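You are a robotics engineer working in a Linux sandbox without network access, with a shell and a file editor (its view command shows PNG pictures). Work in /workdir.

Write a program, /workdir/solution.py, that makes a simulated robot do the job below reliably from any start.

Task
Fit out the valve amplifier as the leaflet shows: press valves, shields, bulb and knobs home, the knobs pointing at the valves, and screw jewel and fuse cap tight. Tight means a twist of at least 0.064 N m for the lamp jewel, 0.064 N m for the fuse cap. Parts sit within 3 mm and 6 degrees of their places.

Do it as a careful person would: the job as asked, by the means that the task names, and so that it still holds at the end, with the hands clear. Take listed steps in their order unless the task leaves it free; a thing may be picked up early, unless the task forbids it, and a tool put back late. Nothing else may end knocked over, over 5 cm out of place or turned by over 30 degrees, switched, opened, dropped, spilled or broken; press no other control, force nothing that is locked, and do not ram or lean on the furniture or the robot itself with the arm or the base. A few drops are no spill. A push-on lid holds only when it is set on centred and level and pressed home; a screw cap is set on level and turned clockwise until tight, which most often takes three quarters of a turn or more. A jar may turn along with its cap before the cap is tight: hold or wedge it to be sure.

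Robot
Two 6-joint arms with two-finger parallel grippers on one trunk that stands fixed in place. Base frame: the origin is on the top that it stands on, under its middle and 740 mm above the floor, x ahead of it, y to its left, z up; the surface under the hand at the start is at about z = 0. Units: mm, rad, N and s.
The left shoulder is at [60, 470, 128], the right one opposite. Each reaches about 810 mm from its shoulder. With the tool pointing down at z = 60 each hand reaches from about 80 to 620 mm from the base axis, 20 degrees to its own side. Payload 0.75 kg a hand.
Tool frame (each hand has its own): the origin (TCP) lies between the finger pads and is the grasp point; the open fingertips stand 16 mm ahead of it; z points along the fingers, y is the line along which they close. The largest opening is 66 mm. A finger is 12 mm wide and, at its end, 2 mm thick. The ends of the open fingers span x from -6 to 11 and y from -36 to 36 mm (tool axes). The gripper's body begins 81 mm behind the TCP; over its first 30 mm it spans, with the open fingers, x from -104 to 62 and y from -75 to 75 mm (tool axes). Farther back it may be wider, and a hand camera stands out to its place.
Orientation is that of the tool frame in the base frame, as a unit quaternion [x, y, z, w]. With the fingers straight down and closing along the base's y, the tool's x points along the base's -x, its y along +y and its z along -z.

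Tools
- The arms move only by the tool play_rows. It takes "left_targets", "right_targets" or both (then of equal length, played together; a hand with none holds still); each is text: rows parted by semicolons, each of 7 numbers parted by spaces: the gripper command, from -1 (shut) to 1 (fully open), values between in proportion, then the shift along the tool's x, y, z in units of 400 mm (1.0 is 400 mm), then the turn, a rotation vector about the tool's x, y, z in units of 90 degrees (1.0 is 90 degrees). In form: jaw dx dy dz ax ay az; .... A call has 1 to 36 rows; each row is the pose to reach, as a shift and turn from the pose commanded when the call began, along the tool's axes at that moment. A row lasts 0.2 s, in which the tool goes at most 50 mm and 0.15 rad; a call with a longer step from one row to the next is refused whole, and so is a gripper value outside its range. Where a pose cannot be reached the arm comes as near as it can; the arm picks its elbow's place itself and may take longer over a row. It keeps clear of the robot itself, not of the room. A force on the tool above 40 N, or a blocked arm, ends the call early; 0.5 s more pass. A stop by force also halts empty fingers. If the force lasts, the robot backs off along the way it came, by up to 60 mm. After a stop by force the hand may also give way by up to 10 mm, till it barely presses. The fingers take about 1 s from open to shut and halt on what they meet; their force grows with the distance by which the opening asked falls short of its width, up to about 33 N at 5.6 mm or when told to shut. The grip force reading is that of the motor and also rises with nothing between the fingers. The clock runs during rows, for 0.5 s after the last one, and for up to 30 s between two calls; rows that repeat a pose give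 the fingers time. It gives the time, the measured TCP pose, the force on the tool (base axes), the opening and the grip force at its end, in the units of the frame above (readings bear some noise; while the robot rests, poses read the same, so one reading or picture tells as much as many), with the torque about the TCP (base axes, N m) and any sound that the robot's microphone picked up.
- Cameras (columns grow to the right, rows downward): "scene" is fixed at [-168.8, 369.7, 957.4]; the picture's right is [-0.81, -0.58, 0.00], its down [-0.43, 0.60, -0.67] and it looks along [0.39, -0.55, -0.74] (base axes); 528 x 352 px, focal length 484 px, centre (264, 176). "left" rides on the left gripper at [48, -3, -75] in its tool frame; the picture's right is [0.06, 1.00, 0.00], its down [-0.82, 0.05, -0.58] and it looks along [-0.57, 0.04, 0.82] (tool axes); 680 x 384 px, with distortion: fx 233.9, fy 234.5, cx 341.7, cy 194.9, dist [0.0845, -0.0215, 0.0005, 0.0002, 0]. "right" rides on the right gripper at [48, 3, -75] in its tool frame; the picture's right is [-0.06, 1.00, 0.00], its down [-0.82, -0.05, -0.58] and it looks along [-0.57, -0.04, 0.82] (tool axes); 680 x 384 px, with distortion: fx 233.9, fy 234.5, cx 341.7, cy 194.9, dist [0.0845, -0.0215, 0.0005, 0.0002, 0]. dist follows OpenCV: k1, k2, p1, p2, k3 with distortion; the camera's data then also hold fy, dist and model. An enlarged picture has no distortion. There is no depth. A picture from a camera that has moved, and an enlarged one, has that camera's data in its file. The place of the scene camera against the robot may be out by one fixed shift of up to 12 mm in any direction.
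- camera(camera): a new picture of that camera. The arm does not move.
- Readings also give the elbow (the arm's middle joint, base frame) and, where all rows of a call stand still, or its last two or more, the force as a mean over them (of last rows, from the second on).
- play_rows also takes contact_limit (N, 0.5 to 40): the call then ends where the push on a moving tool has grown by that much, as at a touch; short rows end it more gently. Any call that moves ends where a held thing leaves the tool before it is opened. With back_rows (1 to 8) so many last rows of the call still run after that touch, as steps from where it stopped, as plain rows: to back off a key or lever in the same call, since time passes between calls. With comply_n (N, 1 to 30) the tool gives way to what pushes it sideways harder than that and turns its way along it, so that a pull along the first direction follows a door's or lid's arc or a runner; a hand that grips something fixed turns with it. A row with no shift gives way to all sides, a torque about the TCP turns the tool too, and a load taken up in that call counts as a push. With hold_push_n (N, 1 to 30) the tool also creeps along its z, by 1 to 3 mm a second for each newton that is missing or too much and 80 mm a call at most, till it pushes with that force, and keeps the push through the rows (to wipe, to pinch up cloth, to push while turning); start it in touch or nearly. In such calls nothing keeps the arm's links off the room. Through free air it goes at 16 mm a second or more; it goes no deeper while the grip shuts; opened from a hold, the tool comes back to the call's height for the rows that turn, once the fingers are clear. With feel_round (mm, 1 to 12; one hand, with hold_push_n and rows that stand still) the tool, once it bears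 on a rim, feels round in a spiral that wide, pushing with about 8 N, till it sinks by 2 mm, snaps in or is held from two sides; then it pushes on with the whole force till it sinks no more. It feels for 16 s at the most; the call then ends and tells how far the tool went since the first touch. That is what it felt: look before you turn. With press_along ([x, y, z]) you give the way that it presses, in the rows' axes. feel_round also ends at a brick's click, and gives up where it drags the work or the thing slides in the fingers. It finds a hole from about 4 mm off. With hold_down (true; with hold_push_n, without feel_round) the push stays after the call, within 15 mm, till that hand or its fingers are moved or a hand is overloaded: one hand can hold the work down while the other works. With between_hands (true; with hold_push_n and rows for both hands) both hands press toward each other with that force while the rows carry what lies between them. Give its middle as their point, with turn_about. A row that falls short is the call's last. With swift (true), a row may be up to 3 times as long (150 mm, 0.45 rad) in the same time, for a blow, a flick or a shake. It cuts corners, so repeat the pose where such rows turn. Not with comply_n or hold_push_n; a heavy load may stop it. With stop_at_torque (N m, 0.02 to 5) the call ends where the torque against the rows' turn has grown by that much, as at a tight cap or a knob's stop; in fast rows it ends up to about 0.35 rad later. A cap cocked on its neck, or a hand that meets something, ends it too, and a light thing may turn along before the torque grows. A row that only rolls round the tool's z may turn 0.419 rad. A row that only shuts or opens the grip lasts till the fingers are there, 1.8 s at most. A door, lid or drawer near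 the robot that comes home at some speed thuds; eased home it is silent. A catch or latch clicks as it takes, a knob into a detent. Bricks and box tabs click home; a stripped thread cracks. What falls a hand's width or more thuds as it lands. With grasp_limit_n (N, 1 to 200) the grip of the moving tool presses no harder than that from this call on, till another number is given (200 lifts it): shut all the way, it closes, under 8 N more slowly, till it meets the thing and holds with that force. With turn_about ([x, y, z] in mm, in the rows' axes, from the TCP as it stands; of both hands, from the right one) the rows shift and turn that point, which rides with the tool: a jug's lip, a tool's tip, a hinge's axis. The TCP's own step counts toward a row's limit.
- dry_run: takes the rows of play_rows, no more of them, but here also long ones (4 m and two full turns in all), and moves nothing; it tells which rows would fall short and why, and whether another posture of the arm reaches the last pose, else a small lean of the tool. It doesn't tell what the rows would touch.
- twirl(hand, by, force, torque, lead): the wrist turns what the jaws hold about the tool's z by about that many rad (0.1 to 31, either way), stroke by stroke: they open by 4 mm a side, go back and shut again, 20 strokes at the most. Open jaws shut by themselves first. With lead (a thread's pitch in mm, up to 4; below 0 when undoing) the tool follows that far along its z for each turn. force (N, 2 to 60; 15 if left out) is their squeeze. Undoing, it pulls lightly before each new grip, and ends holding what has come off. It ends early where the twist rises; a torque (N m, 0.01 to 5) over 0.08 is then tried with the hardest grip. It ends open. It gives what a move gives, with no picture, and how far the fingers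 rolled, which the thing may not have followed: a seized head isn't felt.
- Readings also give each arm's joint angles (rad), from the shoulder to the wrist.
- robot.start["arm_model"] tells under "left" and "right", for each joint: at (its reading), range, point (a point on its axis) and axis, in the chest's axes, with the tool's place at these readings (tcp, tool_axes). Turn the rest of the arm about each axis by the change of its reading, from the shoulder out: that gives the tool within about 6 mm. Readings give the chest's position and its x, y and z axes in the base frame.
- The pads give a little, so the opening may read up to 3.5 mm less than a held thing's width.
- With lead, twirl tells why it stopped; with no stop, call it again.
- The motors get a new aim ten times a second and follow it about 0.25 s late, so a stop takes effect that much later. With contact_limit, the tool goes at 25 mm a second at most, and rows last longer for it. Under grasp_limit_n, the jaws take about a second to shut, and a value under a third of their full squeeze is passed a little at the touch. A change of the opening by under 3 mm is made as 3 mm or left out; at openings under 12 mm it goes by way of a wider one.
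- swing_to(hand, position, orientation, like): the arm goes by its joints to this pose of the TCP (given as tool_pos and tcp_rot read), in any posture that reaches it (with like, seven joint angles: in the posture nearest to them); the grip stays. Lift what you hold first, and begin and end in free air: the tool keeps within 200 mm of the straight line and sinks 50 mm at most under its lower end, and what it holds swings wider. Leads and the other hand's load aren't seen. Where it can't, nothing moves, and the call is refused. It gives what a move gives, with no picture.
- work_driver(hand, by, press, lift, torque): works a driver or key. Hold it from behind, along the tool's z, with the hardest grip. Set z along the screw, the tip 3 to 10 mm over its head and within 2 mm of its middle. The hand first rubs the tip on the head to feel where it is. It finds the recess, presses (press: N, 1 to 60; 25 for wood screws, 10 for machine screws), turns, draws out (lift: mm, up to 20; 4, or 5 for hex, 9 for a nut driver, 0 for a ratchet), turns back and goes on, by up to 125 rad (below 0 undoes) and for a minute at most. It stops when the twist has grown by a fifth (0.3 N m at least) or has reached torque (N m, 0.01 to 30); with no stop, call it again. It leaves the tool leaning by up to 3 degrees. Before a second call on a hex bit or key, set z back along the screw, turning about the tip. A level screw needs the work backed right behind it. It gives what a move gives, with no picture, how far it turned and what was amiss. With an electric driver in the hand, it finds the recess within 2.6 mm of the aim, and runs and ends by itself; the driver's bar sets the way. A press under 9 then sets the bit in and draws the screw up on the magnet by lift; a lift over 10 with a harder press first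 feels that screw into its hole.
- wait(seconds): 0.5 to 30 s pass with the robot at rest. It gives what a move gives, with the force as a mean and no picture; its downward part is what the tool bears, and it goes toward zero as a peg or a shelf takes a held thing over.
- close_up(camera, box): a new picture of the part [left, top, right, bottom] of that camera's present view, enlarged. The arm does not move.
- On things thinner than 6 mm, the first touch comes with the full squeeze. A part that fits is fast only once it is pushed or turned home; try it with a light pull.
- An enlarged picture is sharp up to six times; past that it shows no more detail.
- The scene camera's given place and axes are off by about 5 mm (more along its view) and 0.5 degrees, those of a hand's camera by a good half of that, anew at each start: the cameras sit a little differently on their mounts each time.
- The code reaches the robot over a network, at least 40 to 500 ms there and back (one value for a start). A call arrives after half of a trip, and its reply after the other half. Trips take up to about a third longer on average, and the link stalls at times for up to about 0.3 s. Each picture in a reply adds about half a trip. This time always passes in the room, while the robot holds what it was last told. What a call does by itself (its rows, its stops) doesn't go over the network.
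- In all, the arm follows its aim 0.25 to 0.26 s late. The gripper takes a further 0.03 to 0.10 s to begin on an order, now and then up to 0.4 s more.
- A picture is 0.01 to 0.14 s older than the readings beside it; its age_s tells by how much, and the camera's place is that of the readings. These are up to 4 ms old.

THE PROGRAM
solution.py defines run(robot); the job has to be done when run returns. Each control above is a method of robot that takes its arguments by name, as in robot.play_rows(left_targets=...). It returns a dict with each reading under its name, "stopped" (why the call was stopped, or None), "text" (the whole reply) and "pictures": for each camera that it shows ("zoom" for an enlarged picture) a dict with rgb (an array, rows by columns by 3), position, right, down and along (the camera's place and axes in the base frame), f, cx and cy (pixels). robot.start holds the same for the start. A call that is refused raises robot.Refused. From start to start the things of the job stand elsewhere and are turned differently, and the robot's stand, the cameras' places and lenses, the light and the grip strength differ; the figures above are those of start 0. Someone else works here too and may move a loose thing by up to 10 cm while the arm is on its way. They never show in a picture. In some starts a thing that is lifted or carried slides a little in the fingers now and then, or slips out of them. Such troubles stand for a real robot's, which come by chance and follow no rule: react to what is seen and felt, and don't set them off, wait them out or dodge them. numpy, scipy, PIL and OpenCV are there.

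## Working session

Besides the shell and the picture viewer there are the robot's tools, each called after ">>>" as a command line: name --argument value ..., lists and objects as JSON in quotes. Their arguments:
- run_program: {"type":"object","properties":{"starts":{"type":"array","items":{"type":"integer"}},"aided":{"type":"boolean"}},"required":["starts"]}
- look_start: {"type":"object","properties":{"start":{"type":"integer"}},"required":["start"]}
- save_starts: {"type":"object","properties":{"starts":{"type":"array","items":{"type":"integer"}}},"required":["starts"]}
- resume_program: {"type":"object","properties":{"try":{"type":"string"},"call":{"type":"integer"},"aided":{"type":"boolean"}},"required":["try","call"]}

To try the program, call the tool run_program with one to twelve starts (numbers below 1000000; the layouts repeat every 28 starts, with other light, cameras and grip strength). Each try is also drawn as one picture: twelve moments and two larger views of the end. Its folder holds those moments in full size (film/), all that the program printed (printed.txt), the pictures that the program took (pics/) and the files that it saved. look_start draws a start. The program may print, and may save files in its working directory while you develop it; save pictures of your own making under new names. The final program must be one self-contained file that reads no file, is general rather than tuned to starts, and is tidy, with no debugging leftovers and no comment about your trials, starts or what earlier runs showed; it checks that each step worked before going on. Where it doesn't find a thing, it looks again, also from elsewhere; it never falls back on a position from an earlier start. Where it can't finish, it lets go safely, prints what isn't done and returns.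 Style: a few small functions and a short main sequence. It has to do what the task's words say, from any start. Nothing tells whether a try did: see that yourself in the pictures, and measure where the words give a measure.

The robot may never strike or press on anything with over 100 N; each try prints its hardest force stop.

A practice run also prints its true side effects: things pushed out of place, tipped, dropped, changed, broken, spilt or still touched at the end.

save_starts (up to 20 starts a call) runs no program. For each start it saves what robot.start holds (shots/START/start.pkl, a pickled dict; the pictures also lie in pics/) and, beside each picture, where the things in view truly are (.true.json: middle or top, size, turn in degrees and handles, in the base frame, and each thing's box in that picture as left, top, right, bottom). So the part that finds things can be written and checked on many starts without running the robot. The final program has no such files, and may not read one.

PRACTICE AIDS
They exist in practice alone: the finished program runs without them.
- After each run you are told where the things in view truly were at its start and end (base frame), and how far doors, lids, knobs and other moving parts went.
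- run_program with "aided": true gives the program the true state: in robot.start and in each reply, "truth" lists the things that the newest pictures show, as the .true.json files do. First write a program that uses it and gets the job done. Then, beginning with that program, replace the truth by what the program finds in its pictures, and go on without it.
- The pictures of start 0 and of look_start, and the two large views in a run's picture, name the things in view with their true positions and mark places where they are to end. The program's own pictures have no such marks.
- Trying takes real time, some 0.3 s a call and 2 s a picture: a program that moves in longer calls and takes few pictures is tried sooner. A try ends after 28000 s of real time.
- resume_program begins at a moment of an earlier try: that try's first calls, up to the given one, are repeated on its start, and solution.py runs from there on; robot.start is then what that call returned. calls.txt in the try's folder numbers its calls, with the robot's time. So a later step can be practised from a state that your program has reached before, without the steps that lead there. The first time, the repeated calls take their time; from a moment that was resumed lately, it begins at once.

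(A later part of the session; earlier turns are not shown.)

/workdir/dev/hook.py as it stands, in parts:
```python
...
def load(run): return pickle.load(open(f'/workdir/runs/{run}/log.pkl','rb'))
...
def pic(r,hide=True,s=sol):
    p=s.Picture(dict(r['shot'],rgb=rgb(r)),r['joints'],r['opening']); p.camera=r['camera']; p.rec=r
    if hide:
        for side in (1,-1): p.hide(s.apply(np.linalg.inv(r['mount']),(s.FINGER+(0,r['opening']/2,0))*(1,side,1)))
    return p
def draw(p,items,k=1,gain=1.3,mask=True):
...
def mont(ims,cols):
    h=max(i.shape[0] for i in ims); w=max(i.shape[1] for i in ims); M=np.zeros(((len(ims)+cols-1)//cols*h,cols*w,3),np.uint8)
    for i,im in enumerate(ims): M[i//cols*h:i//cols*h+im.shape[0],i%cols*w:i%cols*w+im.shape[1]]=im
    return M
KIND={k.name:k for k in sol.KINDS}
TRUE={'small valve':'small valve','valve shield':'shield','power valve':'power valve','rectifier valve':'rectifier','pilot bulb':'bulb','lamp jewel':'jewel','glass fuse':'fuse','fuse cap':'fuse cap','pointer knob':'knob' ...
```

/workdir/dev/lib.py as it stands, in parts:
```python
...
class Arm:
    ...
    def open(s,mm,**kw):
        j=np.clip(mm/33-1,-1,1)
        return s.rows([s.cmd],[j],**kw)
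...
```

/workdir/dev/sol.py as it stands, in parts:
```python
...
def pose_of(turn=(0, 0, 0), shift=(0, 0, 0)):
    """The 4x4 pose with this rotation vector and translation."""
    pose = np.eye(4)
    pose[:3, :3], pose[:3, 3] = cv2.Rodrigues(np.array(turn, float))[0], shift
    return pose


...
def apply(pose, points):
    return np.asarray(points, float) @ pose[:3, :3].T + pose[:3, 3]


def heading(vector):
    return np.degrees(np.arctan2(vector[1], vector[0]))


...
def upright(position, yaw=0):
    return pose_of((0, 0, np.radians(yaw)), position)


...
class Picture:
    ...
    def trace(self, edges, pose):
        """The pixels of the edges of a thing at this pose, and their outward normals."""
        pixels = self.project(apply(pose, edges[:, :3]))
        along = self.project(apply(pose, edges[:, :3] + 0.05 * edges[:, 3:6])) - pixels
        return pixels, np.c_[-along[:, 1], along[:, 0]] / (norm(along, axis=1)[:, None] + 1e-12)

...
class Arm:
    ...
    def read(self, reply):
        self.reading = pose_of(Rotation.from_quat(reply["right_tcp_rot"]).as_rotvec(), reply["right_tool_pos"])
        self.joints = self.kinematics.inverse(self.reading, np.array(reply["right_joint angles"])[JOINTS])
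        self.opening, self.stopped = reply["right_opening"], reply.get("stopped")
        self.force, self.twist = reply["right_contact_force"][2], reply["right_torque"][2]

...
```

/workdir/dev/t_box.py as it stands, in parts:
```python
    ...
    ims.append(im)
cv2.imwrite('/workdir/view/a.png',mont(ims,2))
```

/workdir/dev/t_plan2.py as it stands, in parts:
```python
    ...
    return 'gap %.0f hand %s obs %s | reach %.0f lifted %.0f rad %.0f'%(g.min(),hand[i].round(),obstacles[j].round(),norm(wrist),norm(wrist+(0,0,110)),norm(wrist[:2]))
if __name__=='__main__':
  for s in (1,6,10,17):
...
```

```bash
cd /workdir; grep -v letgo runs/026_start0/trace.txt | awk '/== 3 /,/== 10 /' | cut -c1-130 | sed 's/ press / /; s/  */ /g'
```

```text
== 3 call 113 t 163
shield (0, 126)
 pic22 take like 0.71 at [ 51.1 -276.4 -42.3] head 0 tilt 0.0
 plan [ 51. -276. 3. -0. 0.] [ 0. 126. 45. 50. 0.] gaps [21, 13]
 pic23 take like 0.76 at [ 50.7 -276.6 -41.5] head 0 tilt 0.0
 took, opening 24.3 held [ 3.3 -0.7 57. ]
 pic24 hover like 0.70 at [ -0.1 130. 84.6] head 50 tilt 1.4
 seat [-0.1 0.1 0.1 50.2 -0.6] tip [ 2.2 -0.6 56.3] opening 24.3
 133 z 70.0 yaw 50 err 0.3 1.8 -0.1 0.1 0.7 push 0 F [2 1 3] T -0.01 o 24.3
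 134 z 62.6 yaw 50 err -0.2 0.2 -2.5 0.1 0.3 push 0 F [6 7 2] T -0.02 o 24.3
 135 z 63.2 yaw 50 err -0.2 -0.9 1.0 0.1 0.4 push 0 F [6 8 2] T -0.03 o 24.3
 136 z 59.3 yaw 50 err -0.3 -0.2 -1.4 0.1 0.6 push 3 F [5 8 2] T 0.03 o 24.3
 137 z 56.1 yaw 50 err -0.2 -0.3 -0.7 0.1 0.6 push 3 F [6 7 2] T 0.04 o 24.3
 138 z 53.1 yaw 50 err -0.5 -0.6 -0.5 0.1 0.6 push 3 F [6 8 1] T 0.00 o 24.3
 139 z 49.5 yaw 50 err -0.1 -1.0 -1.1 0.1 0.6 push 3 F [7 7 2] T 0.01 o 24.3
 140 z 48.0 yaw 50 err 0.2 -1.0 1.1 0.1 0.7 push 4 F [3 4 0] T 0.02 o 24.3
 141 z 48.0 yaw 50 err 0.2 -1.1 2.5 0.1 0.7 push 3 F [2 3 1] T 0.04 o 24.3
 142 z 48.0 yaw 50 err 0.2 -1.1 2.5 0.1 0.7 push 3 F [2 3 0] T 0.00 o 24.3
 143 z 48.0 yaw 50 err 0.2 -1.2 2.5 0.1 0.7 push 3 F [2 3 0] T 0.03 o 24.3
 144 z 48.0 yaw 50 err 0.2 -1.2 2.5 0.1 0.7 push 3 F [2 2 0] T 0.00 o 24.3
 145 z 48.0 yaw 50 err 0.2 -1.2 2.5 0.1 0.7 push 3 F [2 3 1] T 0.03 o 24.3
 146 z 48.0 yaw 50 err 0.2 -1.2 2.5 0.1 0.7 push 3 F [2 3 0] T 0.01 o 24.3
 147 z 48.0 yaw 50 err 0.2 -1.2 2.5 0.1 0.7 push 3 F [3 2 0] T 0.00 o 24.3
 148 z 48.1 yaw 50 err 0.2 -1.2 2.6 0.1 0.7 push 3 F [2 2 1] T 0.00 o 24.3
 149 z 48.1 yaw 50 err 0.2 -1.2 2.6 0.1 0.7 push 3 F [2 2 1] T 0.00 o 24.3
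 150 z 48.1 yaw 50 err 0.2 -1.2 2.6 0.1 0.7 push 3 F [2 2 0] T -0.01 o 24.3
 151 z 48.1 yaw 50 err 0.2 -1.3 2.6 0.1 0.7 push 3 F [1 3 0] T -0.02 o 24.3
 152 z 48.1 yaw 50 err 0.1 -1.3 2.6 0.1 0.7 push 3 F [2 2 0] T 0.00 o 24.3
 153 z 48.2 yaw 50 err 0.1 -1.3 2.7 0.1 0.7 push 3 F [1 2 1] T -0.01 o 24.3
 154 z 48.3 yaw 50 err -0.0 -1.4 2.7 0.1 0.6 push 3 F [2 2 0] T -0.02 o 24.3
 155 z 48.3 yaw 50 err -0.0 -1.4 2.7 0.1 0.6 push 3 F [1 2 0] T 0.02 o 24.3
 156 z 48.3 yaw 50 err -0.0 -1.4 2.7 0.1 0.6 push 3 F [ 1 1 -1] T 0.04 o 24.3
 157 z 48.3 yaw 50 err -0.0 -1.4 2.7 0.1 0.6 push 3 F [ 1 0 -1] T -0.01 o 24.3
 158 z 48.4 yaw 50 err -0.0 -1.4 2.8 0.1 0.6 push 3 F [1 1 0] T -0.01 o 24.3
 159 z 48.4 yaw 50 err -0.0 -1.4 2.8 0.1 0.6 push 3 F [1 2 0] T -0.03 o 24.3
 160 z 48.4 yaw 50 err -0.0 -1.4 2.8 0.1 0.6 push 3 F [1 2 0] T -0.02 o 24.3
 161 z 48.3 yaw 50 err 0.1 -1.3 2.8 0.1 0.7 push 3 F [2 2 1] T 0.00 o 24.3
 162 z 48.4 yaw 50 err 0.1 -1.3 2.9 0.1 0.7 push 3 F [ 1 2 -1] T 0.03 o 24.3
 163 z 48.4 yaw 50 err 0.1 -1.4 2.9 0.1 0.7 push 3 F [1 1 0] T -0.02 o 24.3
 164 z 48.4 yaw 50 err 0.1 -1.4 2.9 0.1 0.7 push 3 F [ 2 1 -1] T -0.01 o 24.3
 165 z 48.4 yaw 50 err 0.1 -1.4 2.9 0.1 0.7 push 3 F [1 1 0] T -0.02 o 24.3
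 166 z 48.5 yaw 50 err 0.1 -1.4 3.0 0.1 0.7 push 3 F [ 1 1 -1] T 0.00 o 24.3
 167 z 48.5 yaw 50 err 0.1 -1.4 3.0 0.1 0.7 push 3 F [1 1 0] T 0.00 o 24.3
 168 z 48.5 yaw 50 err 0.1 -1.4 3.0 0.1 0.7 push 3 F [1 2 0] T 0.01 o 24.3
 169 z 48.5 yaw 50 err 0.1 -1.4 3.0 0.1 0.7 push 3 F [ 1 1 -1] T 0.03 o 24.3
 170 z 48.6 yaw 50 err 0.2 -1.3 3.1 0.1 0.7 push 3 F [ 1 2 -1] T 0.02 o 24.3
 171 z 48.6 yaw 50 err 0.2 -1.3 3.1 0.1 0.7 push 3 F [2 0 0] T -0.01 o 24.3
 172 z 48.6 yaw 50 err 0.2 -1.3 3.1 0.1 0.7 push 3 F [1 1 0] T -0.01 o 24.3
 173 z 48.6 yaw 50 err 0.2 -1.3 3.1 0.1 0.7 push 3 F [1 1 0] T 0.00 o 24.3
 174 z 48.7 yaw 50 err 0.2 -1.3 3.2 0.1 0.7 push 3 F [0 2 0] T 0.00 o 24.3
 175 z 48.7 yaw 50 err 0.2 -1.3 3.2 0.1 0.7 push 3 F [0 1 1] T 0.00 o 24.3
 176 z 48.7 yaw 50 err 0.2 -1.3 3.2 0.1 0.7 push 3 F [ 1 0 -1] T 0.00 o 24.3
 177 z 48.7 yaw 50 err 0.2 -1.3 3.2 0.1 0.7 push 3 F [1 1 0] T 0.03 o 24.3
 178 z 48.8 yaw 50 err 0.2 -1.3 3.3 0.1 0.7 push 3 F [0 0 0] T -0.02 o 24.3
 179 z 48.8 yaw 50 err 0.2 -1.3 3.3 0.1 0.7 push 3 F [1 0 0] T 0.00 o 24.3
 180 z 48.8 yaw 50 err 0.2 -1.3 3.3 0.1 0.7 push 3 F [-1 1 -1] T 0.03 o 24.3
 181 z 48.8 yaw 50 err 0.2 -1.3 3.3 0.1 0.7 push 3 F [2 1 1] T -0.04 o 24.3
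 182 z 48.8 yaw 50 err 0.2 -1.3 3.3 0.1 0.7 push 3 F [1 2 0] T -0.04 o 24.3
 183 z 48.8 yaw 50 err 0.2 -1.3 3.3 0.1 0.7 push 3 F [1 0 0] T 0.01 o 24.3
 184 z 48.8 yaw 50 err 0.2 -1.3 3.3 0.1 0.7 push 3 F [ 2 1 -1] T 0.02 o 24.3
 185 z 48.8 yaw 50 err 0.1 -1.3 3.3 0.1 0.7 push 3 F [1 1 0] T -0.01 o 24.3
== 4 call 188 t 232
shield (0, 80)
 pic25 take like 0.77 at [ -24.9 -301.4 -42.3] head 0 tilt 0.0
 plan [ -25. -301. 3. -10. 0.] [ 0. 80. 45. 60. 0.] gaps [39, 13]
 pic26 take like 0.75 at [ -25.4 -300.9 -41.7] head 0 tilt 0.0
 took, opening 24.0 held [ 3.1 -0.9 57.3]
 pic27 hover like 0.70 at [ 0.4 83.9 85.5] head 60 tilt 1.9
 seat [-0.1 0. 0.2 60.5 -0.8] tip [ 1.3 -0.5 55.9] opening 24.0
 207 z 71.8 yaw 61 err 0.5 0.8 1.5 0.2 0.6 push 0 F [0 0 3] T -0.01 o 24.0
 208 z 65.5 yaw 61 err -0.0 0.6 0.2 0.2 0.6 push 0 F [1 0 1] T -0.01 o 24.0
 209 z 61.0 yaw 61 err -0.5 0.0 -1.3 0.1 0.4 push 0 F [2 1 2] T 0.00 o 24.0
 210 z 55.9 yaw 61 err -0.3 -0.1 -2.6 0.1 0.4 push 3 F [1 1 2] T 0.00 o 24.0
 211 z 49.8 yaw 61 err -0.6 -0.7 -3.6 0.1 0.3 push 3 F [2 1 3] T 0.00 o 24.0
 212 z 43.8 yaw 61 err -0.0 -0.5 -3.5 0.1 0.4 push 4 F [2 0 2] T -0.03 o 24.0
 213 z 38.5 yaw 61 err 0.2 -0.5 -2.8 0.1 0.4 push 3 F [1 1 2] T 0.02 o 24.0
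 214 z 33.6 yaw 61 err 0.4 -0.7 -2.4 0.1 0.4 push 3 F [0 1 2] T -0.03 o 24.0
 215 z 27.9 yaw 61 err 0.7 -0.1 -3.2 0.1 0.4 push 3 F [1 0 2] T -0.02 o 24.0
 216 z 22.1 yaw 61 err 0.6 -0.1 -3.3 0.1 0.4 push 3 F [1 0 3] T 0.00 o 24.0
 217 z 17.0 yaw 61 err 0.8 -0.4 -2.6 0.1 0.4 push 3 F [1 1 3] T -0.02 o 24.0
 218 z 10.9 yaw 61 err 0.3 -0.7 -3.6 0.1 0.4 push 3 F [0 1 2] T 0.00 o 24.0
 219 z 5.5 yaw 61 err 0.4 -0.4 -2.9 0.1 0.4 push 3 F [1 1 2] T 0.00 o 24.0
 220 z 3.3 yaw 61 err 1.6 0.4 0.3 0.1 0.7 push 3 F [ 1 0 10] T -0.01 o 24.0
 221 z 2.9 yaw 61 err 1.8 0.4 0.6 0.1 0.7 push 10 F [ 1 0 15] T 0.01 o 24.0
 222 z 2.0 yaw 61 err 1.8 0.3 0.1 0.1 0.7 push 15 F [ 0 -1 18] T 0.00 o 23.7
 223 heard: snap
 223 z 0.7 yaw 60 err 1.4 -0.0 -0.3 -0.1 0.6 push 19 F [-3 -2 21] T -0.03 o 23.4
== 5 call 226 t 277
shield (0, 34)
 pic28 take like 0.87 at [-100.8 -326. -42.5] head 0 tilt 0.0
 plan [-101. -326. 3. -20. 0.] [ 0. 34. 45. 60. 0.] gaps [39, 13]
 pic29 take like 0.75 at [-101.2 -326.2 -41.6] head 0 tilt 0.0
 took, opening 23.7 held [ 2.9 -0.8 57. ]
 pic30 hover like 0.62 at [-1.6 38.3 79.3] head 60 tilt 0.8
 seat [-0.1 -0.1 -0.1 60. 0. ] tip [ 2.7 -0.4 57. ] opening 23.7
 246 z 71.5 yaw 60 err 0.0 0.6 1.6 0.0 0.6 push 0 F [1 0 1] T 0.03 o 23.7
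 247 z 65.8 yaw 60 err 0.4 0.7 0.9 0.1 0.7 push 0 F [1 0 2] T 0.01 o 23.7
 248 z 62.9 yaw 60 err 0.3 0.5 1.0 0.1 0.7 push 0 F [0 2 3] T -0.02 o 23.7
 249 z 57.7 yaw 60 err -0.9 -0.4 -2.6 0.0 0.2 push 3 F [1 0 2] T -0.01 o 23.7
 250 z 53.3 yaw 60 err -0.3 -1.7 -1.9 0.0 0.2 push 3 F [1 0 2] T 0.00 o 23.7
 251 z 49.5 yaw 60 err 0.5 -1.4 -1.3 0.1 0.4 push 3 F [2 2 2] T 0.00 o 23.7
 252 z 44.1 yaw 60 err -0.0 -1.5 -2.9 0.1 0.2 push 3 F [1 1 3] T 0.00 o 23.7
 253 z 38.6 yaw 60 err -0.2 -1.6 -3.0 0.1 0.2 push 3 F [1 3 2] T 0.00 o 23.7
 254 z 33.3 yaw 60 err 0.2 -1.2 -2.8 0.1 0.2 push 3 F [1 0 2] T 0.00 o 23.7
 255 z 28.8 yaw 60 err -0.0 -1.6 -2.0 0.1 0.2 push 3 F [0 1 2] T 0.04 o 23.4
 256 z 24.1 yaw 60 err 0.3 -1.3 -2.3 0.0 0.2 push 3 F [1 0 2] T -0.04 o 23.4
 257 z 18.8 yaw 60 err -0.1 -1.4 -2.8 0.0 0.2 push 3 F [1 1 2] T 0.01 o 23.4
 258 z 13.8 yaw 60 err 0.0 -1.3 -2.5 0.0 0.2 push 3 F [1 1 2] T 0.02 o 23.4
 259 z 9.1 yaw 60 err 0.0 -1.3 -2.2 0.0 0.2 push 3 F [0 1 2] T 0.00 o 23.4
 260 z 4.1 yaw 60 err 0.2 -1.3 -2.5 0.0 0.3 push 3 F [1 1 2] T 0.03 o 23.4
 261 z 2.9 yaw 60 err 1.0 -0.5 1.4 0.0 0.6 push 3 F [ 1 0 10] T 0.00 o 23.4
 262 z 2.5 yaw 60 err 1.6 0.4 0.9 0.4 0.9 push 11 F [ 2 2 16] T -0.01 o 23.4
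 263 heard: snap
 263 z 1.4 yaw 60 err 1.0 -0.0 -0.1 0.4 0.9 push 17 F [ 0 1 22] T -0.01 o 23.4
== 6 call 266 t 324
power valve (0, -18)
 pic31 take like 0.55 at [-84.7 265.1 -44.5] head 0 tilt 0.0
 plan [-85. 265. 4. 70. 10.] [ 0. -18. 48. 40. 10.] gaps [17, 13]
 pic32 take like 0.37 at [-85. 264.5 -43.9] head 0 tilt 0.0
 took, opening 27.6 held [11.8 0.4 59.1]
 pic33 hover like 0.43 at [ -0.1 -14.7 42.8] head 40 tilt 0.5
 seat [ 0.1 0. 0. 40. 10.6] tip [10.8 0.1 54.5] opening 27.6
 286 z 26.7 yaw 40 err 0.0 0.9 1.2 0.3 0.5 push 0 F [1 0 2] T 0.03 o 27.6
 287 z 20.2 yaw 40 err 0.3 0.2 -0.3 0.4 0.5 push 0 F [1 0 2] T 0.02 o 27.6
 288 z 17.4 yaw 40 err 0.3 0.3 -0.1 0.3 0.5 push 0 F [ 0 -1 2] T -0.04 o 27.6
 289 z 13.1 yaw 40 err -0.6 -0.7 -1.8 0.3 0.4 push 3 F [1 0 3] T 0.02 o 27.6
 290 z 10.9 yaw 40 err -0.3 -0.6 0.3 0.3 0.6 push 4 F [0 0 8] T 0.02 o 27.6
 291 z 7.4 yaw 40 err -0.3 -0.8 -2.5 0.3 0.4 push 9 F [2 2 9] T -0.01 o 27.6
 292 z 6.5 yaw 40 err -0.4 -0.7 0.1 0.3 0.5 push 10 F [ 0 0 15] T -0.02 o 27.6
 293 z 5.6 yaw 40 err -0.5 -0.6 0.1 0.3 0.5 push 15 F [ 0 0 19] T 0.02 o 27.6
 294 heard: snap
 294 z 1.7 yaw 40 err -0.4 -0.6 -2.9 0.4 0.4 push 19 F [ 3 2 23] T 0.04 o 27.6
== 7 call 297 t 360
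power valve (0, -70)
 pic34 take like 0.58 at [-169.6 258.8 -44.6] head 0 tilt 0.0
 plan [-170. 259. 3. 70. 0.] [ 0. -70. 48. 70. 0.] gaps [25, 10]
 pic35 take like 0.38 at [-169.8 257.8 -44.2] head 0 tilt 0.0
 took, opening 27.6 held [ 3.9 -0.1 59.4]
 pic36 hover like 0.46 at [ -1.1 -65.9 37.9] head 70 tilt 0.6
 seat [ 0.2 0.2 -0.1 70.2 1. ] tip [ 4.3 0.1 58.5] opening 27.6
 317 z 26.6 yaw 70 err 0.1 0.2 1.3 0.2 0.6 push 0 F [1 0 2] T -0.02 o 27.6
 318 z 20.9 yaw 70 err -0.0 0.2 0.6 0.2 0.6 push 0 F [0 0 1] T 0.01 o 27.6
 319 z 17.3 yaw 70 err 0.1 0.1 0.0 0.1 0.6 push 0 F [1 1 2] T 0.03 o 27.6
 320 z 13.0 yaw 70 err 0.2 -0.4 -1.8 0.1 0.8 push 3 F [2 1 3] T 0.03 o 27.6
 321 z 10.5 yaw 70 err 0.2 -0.4 0.0 0.1 0.8 push 4 F [-1 0 10] T 0.03 o 27.6
 322 z 6.8 yaw 70 err 0.3 -0.4 -2.8 0.1 0.5 push 12 F [ 2 1 13] T 0.04 o 27.6
 323 z 5.5 yaw 70 err 0.2 -0.5 -0.3 0.1 0.6 push 15 F [ 1 0 20] T 0.01 o 27.6
 324 heard: snap
 324 z 1.2 yaw 70 err 0.4 -0.0 -3.3 -0.0 0.6 push 21 F [ 2 2 24] T 0.03 o 27.6
== 8 call 327 t 395
rectifier (0, -124)
 pic37 take like 0.69 at [ 0.5 271.3 -45.5] head 0 tilt 0.0
 plan [ 0. 271. 14. 60. 20.] [ 0. -124. 60. 40. 20.] gaps [20, 12]
 pic38 take like 0.68 at [ 0.1 270.7 -44.9] head 0 tilt 0.0
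 took, opening 35.1 held [24.2 -0.4 66.5]
 pic39 hover like 0.56 at [ 0.5 -118.8 38.5] head 40 tilt 1.5
 seat [ 0.1 -0.3 -0.1 40.3 19.4] tip [22. 0.1 65.8] opening 35.4
 347 z 27.1 yaw 41 err 0.1 1.7 1.8 0.3 0.7 push 0 F [0 1 1] T 0.05 o 35.4
 348 z 20.1 yaw 41 err -0.3 1.4 -0.2 0.3 0.6 push 0 F [0 0 2] T 0.07 o 35.4
 349 z 17.3 yaw 41 err 0.2 0.0 -0.0 0.4 0.7 push 0 F [ 0 -1 2] T 0.05 o 35.4
 350 z 12.5 yaw 41 err -0.6 -0.7 -2.3 0.5 0.3 push 3 F [0 0 1] T -0.01 o 35.4
 351 z 12.0 yaw 41 err 2.0 1.0 2.0 0.3 1.0 push 3 F [0 2 9] T 0.05 o 35.1
 352 z 11.4 yaw 41 err 3.0 2.1 1.4 0.4 1.5 push 10 F [ 1 1 14] T 0.05 o 35.1
 353 z 11.4 yaw 41 err 3.1 2.1 1.4 0.3 1.5 push 14 F [ 3 2 20] T 0.04 o 35.1
 354 z 11.2 yaw 41 err 3.1 2.1 1.2 0.3 1.5 push 20 F [ 2 1 24] T -0.03 o 35.1
 355 z 11.2 yaw 41 err 3.1 2.2 1.2 0.4 1.5 push 24 F [ 3 1 27] T -0.07 o 35.1
 356 z 11.1 yaw 41 err 3.1 2.3 1.1 0.4 1.5 push 28 F [ 3 3 28] T -0.03 o 35.1
 357 z 11.0 yaw 41 err 3.0 2.4 1.0 0.4 1.5 push 29 F [ 2 2 31] T -0.01 o 35.1
== 9 call 360 t 433
bulb (-56.1, -91)
 pic40 take like 0.74 at [-127.7 -277.7 -43.3] head 0 tilt 0.0
 plan [-128. -278. -23. -10. 10.] [-56. -91. 18. 10. 10.] gaps [33, 10]
 pic41 take like 0.84 at [-128.4 -277.7 -42.3] head 0 tilt 0.0
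 took, opening 8.7 held [ 6.9 -0.9 31.3]
 pic42 hover like 0.24 at [-60.3 -88.5 37.7] head 10 tilt 0.3
 seat [-0.2 -0.4 0.1 10.6 11.1] tip [ 9.9 0.1 25.9] opening 8.7
 379 z 22.8 yaw 11 err 0.1 0.5 1.8 -0.0 0.0 push 0 F [0 0 2] T -0.01 o 8.7
 380 z 17.0 yaw 11 err 0.4 0.5 0.9 0.2 0.1 push 0 F [0 0 2] T -0.04 o 8.7
 381 z 15.1 yaw 11 err 1.3 1.0 2.0 0.2 0.5 push 0 F [ 0 1 13] T -0.05 o 8.7
 382 z 15.0 yaw 11 err 1.8 1.3 2.4 0.1 1.0 push 3 F [ 0 1 15] T -0.05 o 8.7
 383 z 15.0 yaw 11 err 1.8 1.4 2.5 0.2 1.3 push 5 F [-1 0 18] T -0.06 o 8.7
 384 z 15.0 yaw 11 err 1.8 1.4 2.5 0.2 1.3 push 8 F [ 0 1 21] T -0.01 o 8.7
 385 z 14.9 yaw 11 err 1.8 1.4 2.4 0.2 1.3 push 11 F [ 1 2 23] T -0.06 o 8.7
 386 z 14.9 yaw 11 err 1.8 1.4 2.3 0.2 1.4 push 13 F [ 1 0 25] T -0.04 o 8.7
 387 z 14.8 yaw 11 err 1.9 1.4 2.2 0.2 1.4 push 15 F [ 0 0 24] T -0.02 o 8.7
 388 z 14.8 yaw 11 err 2.0 1.4 2.3 0.2 1.4 push 14 F [ 0 0 25] T -0.08 o 8.7
 389 z 14.8 yaw 11 err 2.0 1.4 2.3 0.3 1.4 push 15 F [-1 1 25] T -0.04 o 8.7
 390 z 14.7 yaw 11 err 2.0 1.4 2.2 0.3 1.4 push 15 F [ 0 0 26] T -0.07 o 8.7
 391 z 14.7 yaw 11 err 2.0 1.4 2.2 0.3 1.4 push 17 F [ 0 2 26] T -0.07 o 8.7
 392 z 14.6 yaw 11 err 2.0 1.4 2.1 0.3 1.4 push 16 F [ 0 2 26] T -0.03 o 8.7
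 393 z 14.6 yaw 11 err 2.1 1.4 2.1 0.3 1.4 push 17 F [-1 1 26] T -0.05 o 8.7
 394 z 14.5 yaw 11 err 2.0 1.4 1.9 0.3 1.4 push 16 F [ 1 2 26] T -0.01 o 8.7
 395 z 14.4 yaw 11 err 2.3 1.3 1.9 0.3 1.4 push 16 F [ 2 2 27] T -0.02 o 8.7
 396 z 14.4 yaw 11 err 2.3 1.3 1.9 0.3 1.4 push 17 F [ 0 2 26] T -0.03 o 8.7
 397 z 14.3 yaw 11 err 2.3 1.3 1.8 0.3 1.4 push 16 F [ 1 2 26] T -0.03 o 8.7
 398 z 14.3 yaw 11 err 2.3 1.3 1.8 0.3 1.4 push 16 F [ 0 2 26] T -0.04 o 8.7
 399 z 14.2 yaw 11 err 2.3 1.3 1.7 0.3 1.4 push 16 F [ 1 1 26] T -0.01 o 8.7
 400 z 14.2 yaw 11 err 2.3 1.3 1.7 0.3 1.4 push 16 F [ 1 2 25] T -0.09 o 8.7
 401 z 14.2 yaw 11 err 2.3 1.3 1.7 0.3 1.4 push 15 F [-2 0 25] T -0.02 o 8.7
 402 z 14.2 yaw 11 err 2.3 1.3 1.7 0.3 1.4 push 15 F [-1 0 22] T 0.02 o 8.7
 403 z 14.2 yaw 11 err 2.3 1.3 1.7 0.3 1.4 push 12 F [-1 -1 20] T 0.03 o 8.7
 404 z 14.2 yaw 11 err 2.3 1.3 1.7 0.3 1.4 push 10 F [-1 1 19] T 0.01 o 8.7
 405 z 14.2 yaw 11 err 2.3 1.2 1.7 0.1 1.4 push 9 F [ 0 1 18] T 0.00 o 8.7
 406 z 14.2 yaw 11 err 2.3 1.1 1.7 0.1 1.4 push 8 F [-1 1 18] T 0.00 o 8.7
 407 z 14.2 yaw 11 err 2.3 1.1 1.7 0.1 1.4 push 8 F [ 1 1 19] T 0.01 o 8.7
 408 z 14.2 yaw 11 err 2.3 1.1 1.7 0.1 1.4 push 9 F [ 0 0 17] T -0.06 o 8.7
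 409 z 14.2 yaw 11 err 2.2 1.1 1.7 0.1 1.3 push 7 F [ 0 1 15] T 0.05 o 8.7
 410 z 14.2 yaw 11 err 2.2 1.1 2.5 0.1 1.3 push 5 F [-1 0 18] T -0.06 o 8.7
 411 z 14.2 yaw 11 err 2.3 1.2 2.5 0.1 1.4 push 8 F [ 0 1 19] T -0.01 o 8.7
 412 z 14.2 yaw 11 err 2.3 1.2 2.5 0.1 1.4 push 9 F [ 0 1 20] T 0.01 o 8.7
 413 z 14.1 yaw 11 err 2.4 1.4 2.4 0.2 1.4 push 11 F [ 0 1 23] T -0.05 o 8.7
 414 z 14.1 yaw 11 err 2.4 1.4 2.4 0.2 1.4 push 13 F [ 0 1 25] T -0.07 o 8.7
 415 z 14.0 yaw 11 err 2.4 1.4 2.3 0.2 1.4 push 15 F [-1 1 26] T -0.04 o 8.7
 416 z 14.0 yaw 11 err 2.4 1.4 2.3 0.2 1.4 push 16 F [ 0 1 27] T -0.05 o 8.7
 417 z 13.9 yaw 11 err 2.5 1.4 2.2 0.2 1.4 push 17 F [ 0 0 26] T -0.06 o 8.7
 418 z 13.7 yaw 11 err 2.4 1.5 2.1 0.2 1.5 push 16 F [ 1 2 26] T -0.06 o 8.7
 419 z 13.6 yaw 11 err 2.4 1.5 2.0 0.2 1.5 push 16 F [ 0 1 27] T -0.03 o 8.7
 420 z 13.6 yaw 11 err 2.4 1.5 2.0 0.2 1.5 push 17 F [ 2 2 26] T -0.04 o 8.7
 421 z 13.5 yaw 11 err 2.4 1.5 1.9 0.2 1.5 push 16 F [ 0 2 25] T -0.04 o 8.7
 422 z 13.5 yaw 11 err 2.4 1.5 1.9 0.2 1.5 push 15 F [ 0 2 26] T -0.05 o 8.7
 423 z 13.5 yaw 11 err 2.4 1.5 1.9 0.2 1.5 push 16 F [ 0 2 24] T -0.01 o 8.7
 424 z 13.5 yaw 11 err 2.4 1.5 1.9 0.2 1.5 push 14 F [-1 0 24] T -0.01 o 8.7
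 425 z 13.5 yaw 11 err 2.4 1.5 1.9 0.3 1.5 push 14 F [ 0 -1 24] T -0.02 o 8.7
 426 z 13.6 yaw 11 err 2.4 1.5 1.9 0.3 1.4 push 14 F [-1 -1 25] T 0.01 o 8.7
 427 z 13.6 yaw 11 err 2.4 1.5 1.9 0.3 1.4 push 15 F [-1 -1 25] T -0.01 o 8.7
 428 z 13.6 yaw 11 err 2.4 1.5 1.9 0.3 1.4 push 15 F [ 1 2 26] T -0.02 o 8.7
 429 z 13.6 yaw 11 err 2.4 1.5 1.9 0.3 1.4 push 16 F [ 0 2 26] T -0.01 o 8.7
 430 z 13.5 yaw 11 err 2.4 1.5 1.8 0.3 1.4 push 16 F [ 0 2 24] T -0.03 o 8.7
 431 z 13.5 yaw 11 err 2.4 1.5 1.8 0.3 1.4 push 14 F [-1 1 23] T -0.05 o 8.7
== 10 call 434 t 500
```

```bash
cd /workdir; cat > dev/show.py <<'E'
"""show.py run tag|indices [scale] -> view/a.png"""
from hook import *
def show(run,sel,k=.5,cols=4,out='a'):
    L=load(run); ims=[]
    idx=[i for i,r in enumerate(L) if r['tag']==sel] if not sel[0].isdigit() else eval('list(np.r_[%s])'%sel)
    for i in idx:
        r=L[i]; im=draw(pic(r),[(KIND[n],P,t) for n,P,t in r['marks']],mask=False)
        cv2.putText(im,str(i),(5,25),0,.9,(255,255,0),2); ims.append(cv2.resize(im,None,fx=k,fy=k,interpolation=cv2.INTER_AREA))
    return ims
if __name__=='__main__':
    k=float(sys.argv[3]) if len(sys.argv)>3 else .6
    cv2.imwrite('/workdir/view/a.png',mont(show(sys.argv[1],sys.argv[2],k),int(1700/(680*k))))
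E
cd dev; python show.py 026_start0 hover
```

```text
(no output)
```

View /workdir/view/a.png

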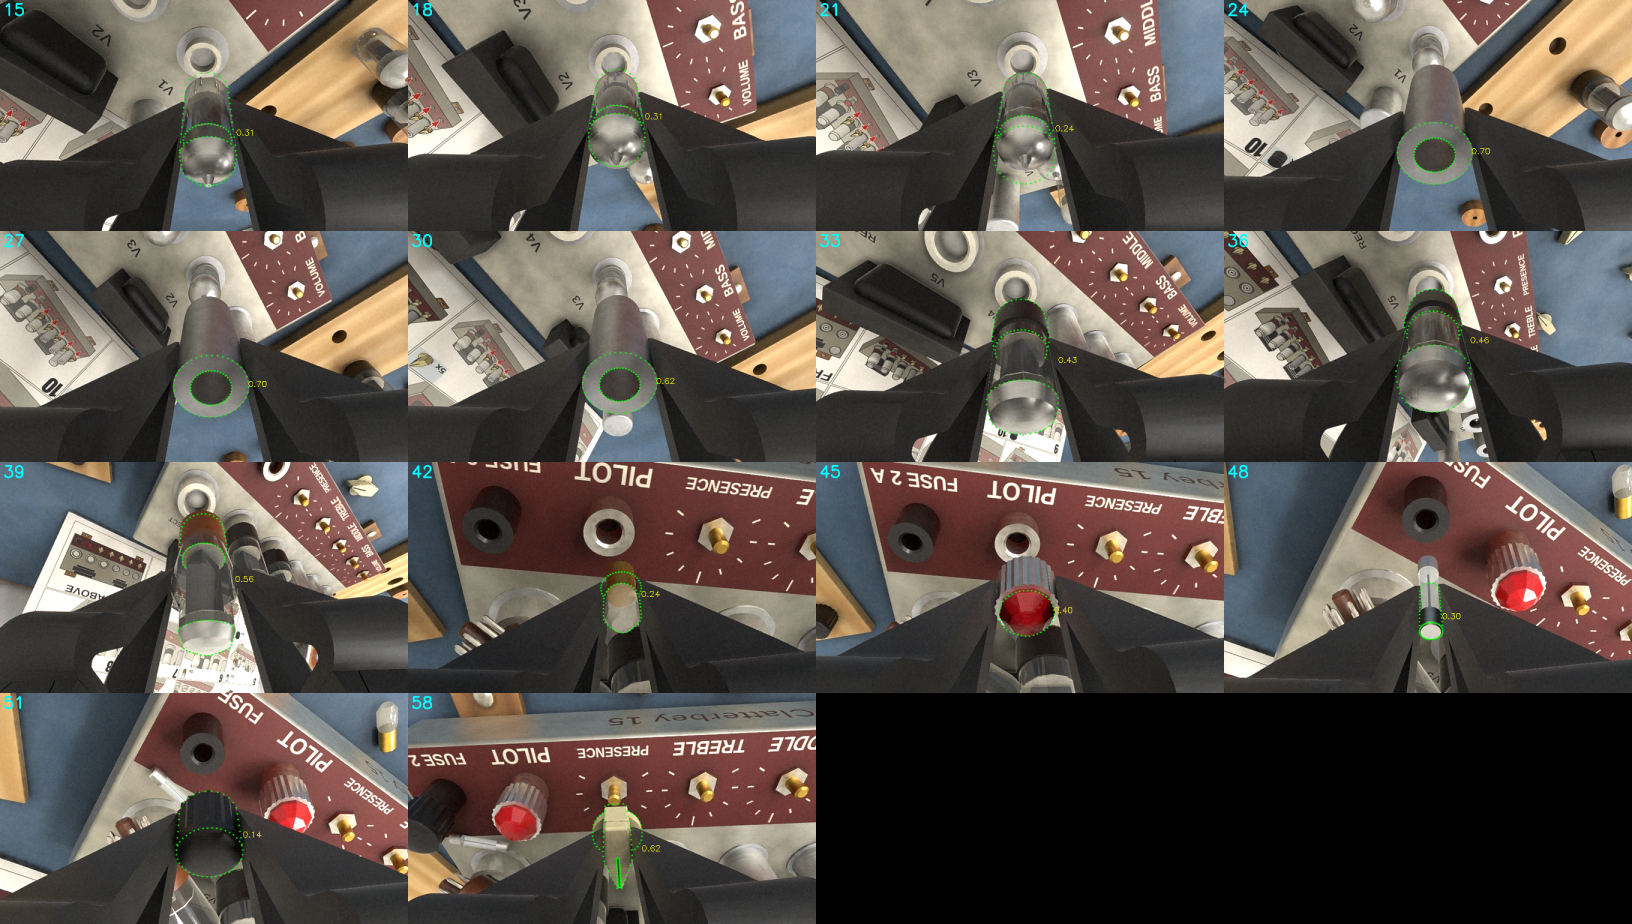

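```bash
cd /workdir; awk '/== 10 /,0' runs/026_start0/trace.txt | cut -c1-130 | sed 's/  */ /g' | awk '/press|screw/{n++; if(n<=9 || n%6==0) print; next} {n=0; print}'; ls -la --time-style=full-iso runs/026_start0/ck*.pkl | awk '{print $7,$9}' | sort | cut -c1-8,34- | tr '\n' ' '
```

```text
== 10 call 434 t 500
jewel (-56.1, -91)
 pic43 take like 0.57 at [ -69.9 -259.4 -43.6] head 0 tilt 0.0
 plan [ -70. -259. -31. -0. 10.] [-56. -91. 22. 10. 10.] gaps [41, 10]
 pic44 take like 0.33 at [ -69.8 -259.9 -43.5] head 0 tilt 0.0
 took, opening 19.8 held [ 5.3 -0.2 24.6]
 pic45 hover like 0.40 at [-54.9 -88.6 34.8] head 10 tilt 0.3
 seat [-0.2 -0.5 0.3 10.2 10.5] tip [ 3.4 -0.3 25.4] opening 19.8
 454 press z 24.7 yaw 11 err 0.1 0.9 1.7 0.3 0.2 push 0 F [0 1 3] T -0.04 o 19.8
 455 press z 17.5 yaw 11 err -0.1 0.7 -0.5 0.4 0.2 push 0 F [0 0 2] T -0.02 o 19.8
 456 press z 15.3 yaw 11 err 0.5 0.3 0.3 0.5 0.2 push 0 F [0 1 3] T -0.02 o 19.8
 457 press z 10.7 yaw 11 err -1.1 -1.4 -2.1 0.3 0.2 push 3 F [1 0 2] T -0.05 o 19.8
 458 press z 8.5 yaw 11 err -0.6 -1.0 0.3 0.5 0.4 push 3 F [-2 -1 11] T -0.04 o 19.8
 sweep [ 18. -27.]
 459 screw z 10.4 yaw -26 err 1.5 -0.3 1.9 0.2 -0.1 push 2 F [-6 -4 6] T 0.03 o 19.8
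 461 screw z 10.0 yaw 19 err -0.2 -1.0 -0.3 0.2 0.1 push 0 F [4 3 0] T 0.00 o 27.0
 463 screw z 9.5 yaw -26 err -0.7 0.4 -0.3 0.9 -0.1 push 2 F [-5 -2 2] T 0.04 o 19.8
 465 screw z 8.6 yaw 19 err 0.6 -1.1 -0.9 0.3 0.5 push 0 F [4 2 0] T -0.02 o 26.7
 467 screw z 8.5 yaw -26 err -0.2 0.3 -0.3 0.5 -0.3 push 2 F [-6 -4 1] T 0.03 o 19.2
 469 screw z 8.4 yaw 19 err 0.2 -1.0 -0.1 0.4 0.4 push 0 F [ 3 2 -1] T 0.06 o 27.0
 471 screw z 8.3 yaw -26 err -0.2 0.5 -0.1 0.6 -0.3 push 2 F [-6 -2 2] T 0.04 o 19.5
 473 screw z 8.1 yaw 19 err -0.1 -0.9 -0.1 0.2 0.2 push 0 F [3 3 0] T -0.02 o 26.4
 475 screw z 7.7 yaw -26 err -0.3 0.4 -0.2 0.2 -0.3 push 2 F [-6 -2 2] T 0.03 o 19.8
 481 screw z 6.2 yaw 19 err 0.6 -1.0 -0.4 0.2 0.5 push 0 F [ 4 2 -1] T 0.01 o 26.7
 493 screw z 4.1 yaw 19 err -0.3 -0.7 -0.1 0.2 0.3 push 0 F [3 2 0] T 0.02 o 26.7
 505 screw z 2.0 yaw 19 err 0.4 -0.9 -0.6 0.2 0.6 push 0 F [ 4 2 -1] T 0.00 o 27.0
 517 screw z -0.8 yaw 18 err 0.3 -1.0 -0.7 0.1 0.3 push 0 F [4 2 0] T -0.04 o 26.7
 529 screw z -4.4 yaw 18 err 0.0 -1.0 -0.9 -0.0 0.5 push 0 F [4 3 0] T -0.01 o 26.7
 541 screw z -7.3 yaw 19 err 0.5 -0.5 -0.4 0.3 0.5 push 0 F [3 3 0] T -0.05 o 27.0
 STOP 543 stopped in row 2 (right hand): the torque grew by the amount asked; the commanded pose is now the measured one
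 543 screw z -7.5 yaw 16 err 0.4 -0.4 -0.1 42.4 0.4 push 2 F [0 2 7] T -0.59 o 18.9
 544 letgo z -7.4 yaw 17 err -0.0 -0.1 0.1 1.0 -0.0 push 0 F [-3 -2 -5] T -0.29 o 18.9
 546 letgo z 33.5 yaw 19 err 2.1 2.9 4.8 2.9 1.2 push 0 F [ 0 0 -4] T 0.00 o 28.8
== 11 call 546 t 671
fuse (-56.1, -133)
 pic46 take like 0.80 at [ -13.5 -240.5 -43.6] head 0 tilt 0.0
 plan [ -14. -240. -18. -0. 10.] [ -56. -133. 24. 30. 10.] gaps [18, 12]
 pic47 take like 0.81 at [ -12.8 -240.6 -43.3] head 0 tilt 0.0
 took, opening 5.1 held [ 8.7 -0.1 37.2]
 pic48 hover like 0.30 at [ -53.1 -130.6 39. ] head 33 tilt 0.8
 seat [ 0.1 -0.6 0.4 33.3 11.7] tip [ 6.6 0.1 37.5] opening 5.1
 566 press z 29.1 yaw 36 err 0.3 1.2 1.7 3.1 1.0 push 0 F [3 2 2] T 0.01 o 5.1
 567 press z 22.8 yaw 37 err 0.3 0.1 0.4 3.3 1.4 push 0 F [1 1 3] T 0.01 o 5.1
 568 press z 19.5 yaw 37 err 0.8 -0.4 0.1 3.3 1.4 push 0 F [0 0 2] T 0.04 o 5.1
 569 press z 15.5 yaw 37 err -0.9 -1.1 -1.5 3.3 1.1 push 3 F [1 1 4] T 0.01 o 5.1
 570 press z 15.2 yaw 36 err 1.4 -0.3 2.2 3.2 1.6 push 5 F [-2 -3 15] T 0.02 o 5.1
 571 letgo z 16.2 yaw 36 err 0.7 0.1 1.0 3.2 1.5 push 0 F [ 0 0 -3] T 0.00 o 5.1
 573 letgo z 58.9 yaw 37 err -0.6 -0.7 0.0 3.3 1.3 push 0 F [ 0 0 -4] T -0.04 o 14.1
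== 12 call 573 t 700
fuse cap (-56.1, -133)
 pic49 take like 0.78 at [ 43.7 -222.1 -43. ] head 0 tilt 0.0
 plan [ 44. -222. -31. 20. 10.] [ -56. -133. 26. 30. 10.] gaps [9, 9]
 pic50 take like 0.77 at [ 43.8 -222.1 -43. ] head 0 tilt 0.0
 took, opening 17.7 held [ 5.4 -0.6 23.3]
 pic51 hover like 0.14 at [ -54.1 -130.2 51.6] head 33 tilt 1.3
 seat [ 0.1 -0.4 0.3 33.5 11.2] tip [ 3.7 0.4 24.7] opening 17.7
 593 press z 41.0 yaw 37 err 1.0 0.5 0.7 3.1 1.3 push 0 F [0 0 2] T 0.03 o 17.7
 594 press z 35.9 yaw 37 err -0.0 0.3 0.6 3.1 1.3 push 0 F [0 0 2] T -0.02 o 17.7
 595 press z 33.0 yaw 37 err 0.4 0.1 0.7 3.1 1.3 push 0 F [0 0 2] T 0.00 o 17.7
 596 press z 28.5 yaw 37 err -1.3 -0.7 -2.0 3.1 0.9 push 3 F [0 0 2] T 0.02 o 17.7
 597 press z 23.4 yaw 37 err -1.1 -0.8 -2.6 3.1 0.8 push 3 F [0 0 3] T 0.01 o 17.7
 598 press z 17.1 yaw 37 err -1.4 -0.9 -3.9 3.1 0.4 push 5 F [ 0 -1 2] T -0.02 o 17.7
 599 press z 16.3 yaw 36 err 1.0 0.6 1.8 2.8 1.3 push 4 F [-4 -1 17] T 0.00 o 17.4
 sweep [ 51. -34.]
 600 screw z 16.3 yaw -30 err 1.3 0.6 -0.1 3.3 0.6 push 2 F [-4 -3 1] T 0.04 o 17.1
 602 screw z 16.8 yaw 54 err 1.0 0.8 0.5 3.2 1.3 push 0 F [-3 -1 0] T 0.03 o 24.3
 604 screw z 16.3 yaw -31 err 1.7 0.0 -0.6 3.1 0.7 push 2 F [-2 -1 0] T 0.02 o 17.7
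 606 screw z 16.2 yaw 54 err 1.1 1.3 -0.2 3.2 1.3 push 0 F [-4 -1 -1] T 0.03 o 24.9
 608 screw z 15.9 yaw -30 err 1.7 0.1 -0.3 3.3 0.6 push 2 F [-1 -1 -1] T 0.04 o 17.4
 610 screw z 15.8 yaw 54 err 1.5 1.0 -0.2 2.9 1.3 push 0 F [-3 -1 -1] T 0.01 o 24.6
 612 screw z 15.8 yaw -30 err 1.8 -0.1 -0.1 3.3 0.5 push 2 F [-3 -3 1] T 0.03 o 17.4
 614 screw z 15.5 yaw 54 err 1.0 1.2 -0.3 3.2 1.2 push 0 F [-3 -1 -2] T 0.01 o 24.3
 616 screw z 15.4 yaw -30 err 1.8 -0.2 -0.3 3.5 0.8 push 2 F [-2 -3 1] T 0.09 o 17.7
 622 screw z 14.9 yaw 54 err 1.0 1.3 -0.2 3.0 1.1 push 0 F [-3 0 -1] T 0.03 o 24.3
 634 screw z 13.9 yaw 54 err 1.3 0.7 0.4 2.9 1.1 push 0 F [-3 -2 -1] T 0.00 o 24.3
 646 screw z 12.8 yaw 54 err 0.5 0.7 -0.3 3.0 1.1 push 0 F [-3 -2 0] T 0.00 o 24.3
 STOP 648 stopped in row 15 (right hand): the torque grew by the amount asked; the commanded pose is now the measured one
 648 screw z 12.7 yaw -23 err 1.3 0.2 -0.2 10.8 0.7 push 2 F [0 0 5] T -0.13 o 17.7
 649 letgo z 13.0 yaw -23 err 0.0 -0.0 0.2 -0.0 -0.0 push 0 F [ -4 -3 -10] T 0.04 o 17.7
 651 letgo z 47.8 yaw -22 err 2.2 2.8 4.4 0.8 0.4 push 0 F [ 0 0 -3] T 0.04 o 26.7
== 13 call 651 t 848
knob (-56.1, 128)
 pic52 take like 0.90 at [-100.8 31. -51.4] head -64 tilt 0.0
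TROUBLE there is no room for the hand
== 14 call 656 t 855
knob (-56.1, 84)
 pic53 take like 0.91 at [-100.8 31. -51.3] head -64 tilt 0.0
TROUBLE there is no room for the hand
== 15 call 660 t 858
knob (-56.1, 40)
 pic54 take like 0.90 at [-100.9 31. -51.4] head -64 tilt 0.0
TROUBLE there is no room for the hand
== 16 call 664 t 860
knob (-56.1, -4)
 pic55 take like 0.90 at [-100.8 31. -51.3] head -64 tilt 0.0
TROUBLE there is no room for the hand
== 17 call 668 t 863
knob (-56.1, -48)
 pic56 take like 0.95 at [-136.9 -58.4 -50.7] head 37 tilt 0.0
 plan [-137. -58. -40. 37. 10.] [-56. -48. 14. -0. 10.] gaps [24, 9]
 pic57 take like 0.91 at [-136.9 -58.5 -49.9] head 37 tilt 0.0
 took, opening 10.5 held [ 5.6 0. 23.1]
 pic58 hover like 0.62 at [-56.1 -47.3 36.2] head 1 tilt 0.8
 seat [-0.4 -0.2 0.5 0.4 11.1] tip [ 5.4 0.3 22.1] opening 10.5
 687 press z 24.1 yaw 1 err 0.5 0.7 1.1 0.9 0.6 push 0 F [0 0 2] T -0.01 o 10.5
 688 press z 18.6 yaw 1 err -0.5 0.2 0.6 0.8 0.6 push 0 F [0 1 3] T -0.06 o 10.5
 689 press z 15.6 yaw 1 err 0.3 0.6 0.6 0.9 0.6 push 0 F [0 0 2] T -0.06 o 10.5
 690 press z 11.8 yaw 1 err -0.3 -0.0 -1.3 0.9 0.6 push 3 F [2 3 2] T -0.04 o 10.5
 691 press z 8.0 yaw 1 err -0.1 -0.0 -1.3 0.9 0.6 push 3 F [1 2 2] T -0.02 o 10.5
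 692 press z 4.7 yaw 1 err -0.2 0.2 -0.8 0.9 0.6 push 3 F [1 1 4] T -0.01 o 10.5
 693 press z 4.2 yaw 1 err 0.4 0.3 2.0 0.6 1.1 push 4 F [-4 -2 16] T 0.00 o 10.5
 694 heard: snap
 694 press z 3.4 yaw 1 err -0.0 0.3 1.2 0.8 1.0 push 17 F [-2 -1 26] T 0.01 o 10.5
 695 letgo z 3.7 yaw 1 err 0.0 0.1 0.3 0.8 0.9 push 0 F [ 2 1 -9] T -0.03 o 10.5
 697 letgo z 30.9 yaw 1 err 1.0 -0.5 -0.4 0.7 1.1 push 0 F [ 0 0 -4] T -0.01 o 18.3
 698 letgo z 128.4 yaw 1 err -0.8 1.1 4.4 0.4 1.2 push 0 F [ 1 0 -4] T 0.04 o 18.3
 699 letgo z 154.4 yaw 0 err -1.5 1.2 4.4 0.4 0.7 push 0 F [ 0 0 -2] T 0.02 o 18.3
04:07:010/ck0.pkl 04:07:440/ck1.pkl 04:08:240/ck2.pkl 04:09:050/ck3.pkl 04:10:550/ck4.pkl 04:11:590/ck5.pkl 04:13:090/ck6.pkl 04:13:590/ck7.pkl 04:14:470/ck8.pkl 04:15:340/ck9.pkl 04:16:570/ck10.pkl 04:19:580/ck11.pkl 04:20:350/ck12.pkl 04:23:270/ck13.pkl 04:23:340/ck14.pkl 04:23:370/ck15.pkl 04:23:400/ck16.pkl 04:23:430/ck17.pkl 
```

```bash
cd /workdir/dev; cat > t_h.py <<'E'
from hook import *
from sol import *
import re
run='026_start0'; L=load(run); T=open(f'/workdir/runs/{run}/trace.txt').read()
W=upright((378,-210,51.5))
for m in re.finditer(r'plan \[([^\]]*)\].*\n.*\n  took.*held \[([^\]]*)\]\n  pic(\d+)',T):
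    g=np.array(m[1].split(),float); h=np.array(m[2].split(),float); r=L[int(m[3])]; n,P,_=r['marks'][0]; k=KIND[n]
    tool=r['camera']@inv(r['mount']); held=pose_of((0,np.radians(g[4]-180),0),h*(1,0,1))
    c=lambda P:apply(P,(0,0,k.height/2))
    t=min([t for t in r['truth'] if TRUE.get(t['name'])==n],key=lambda t:norm(apply(inv(W),t['centre'])-c(P)),default=None)
    if t is None: print(n,'no truth'); continue
    tc=apply(inv(W),t['centre']); R=upright((0,0,0),heading(tool[:3,1])-90)[:3,:3].T
    print('%-12s p%2.0f'%(n,g[4]),'pick',(R@(c(tool@held)-tc)).round(1),'fit',(R@(c(P)-tc)).round(1),'tilt',t['tilt'])
print(L[15]['truth'][0])
E
python t_h.py
```

```text
small valve  p10 pick [ 0.4 -0.7  0. ] fit [-0.7 -0.4  1. ] tilt 1
small valve  p 0 pick [ 0.6 -0.3 -0.3] fit [ 1.1 -0.  -2.7] tilt 1
small valve  p 0 pick [0.5 0.3 0.2] fit [-0.3  0.5  6.6] tilt 1
shield       p 0 pick [-0.9 -0.2  0.8] fit [-0.2 -0.4  1.6] tilt 1
shield       p 0 pick [-1.3  0.6  0.1] fit [0.  0.5 1.5] tilt 1
shield       p 0 pick [-0.2  0.   1.3] fit [0.  0.  1.3] tilt 1
power valve  p10 pick [ 0.  -0.7 -3.4] fit [ 0.6 -0.5  1.3] tilt 1
power valve  p 0 pick [0.2 0.1 0.5] fit [0.6 0.2 1.4] tilt 1
rectifier    p20 pick [ 0.8 -0.3  0. ] fit [2.  0.  1.5] tilt 1
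bulb         p10 pick [-1.7 -0.8  0.9] fit [-5.4 -0.5  5.7] tilt 1
jewel        p10 pick [-0.2 -0.9 -0.3] fit [ 2.  -0.9 -0.7] tilt 1
fuse         p10 pick [-0.4 -0.1 -0.7] fit [ 2.2  0.1 -0.5] tilt 2
fuse cap     p10 pick [-0.3 -0.8  0.1] fit [ 1.9 -0.4 -0.9] tilt 1
knob         p10 pick [ 41.  -76.6  86.7] fit [ 41.1 -76.3  87.7] tilt 0
{'name': 'glass fuse', 'centre': [365.0, -450.0, 24.0], 'size': [6.0, 6.0, 32.0], 'yaw': -72.0, 'tilt': 0, 'foot_top_z': [8.0, 40.0]}
```

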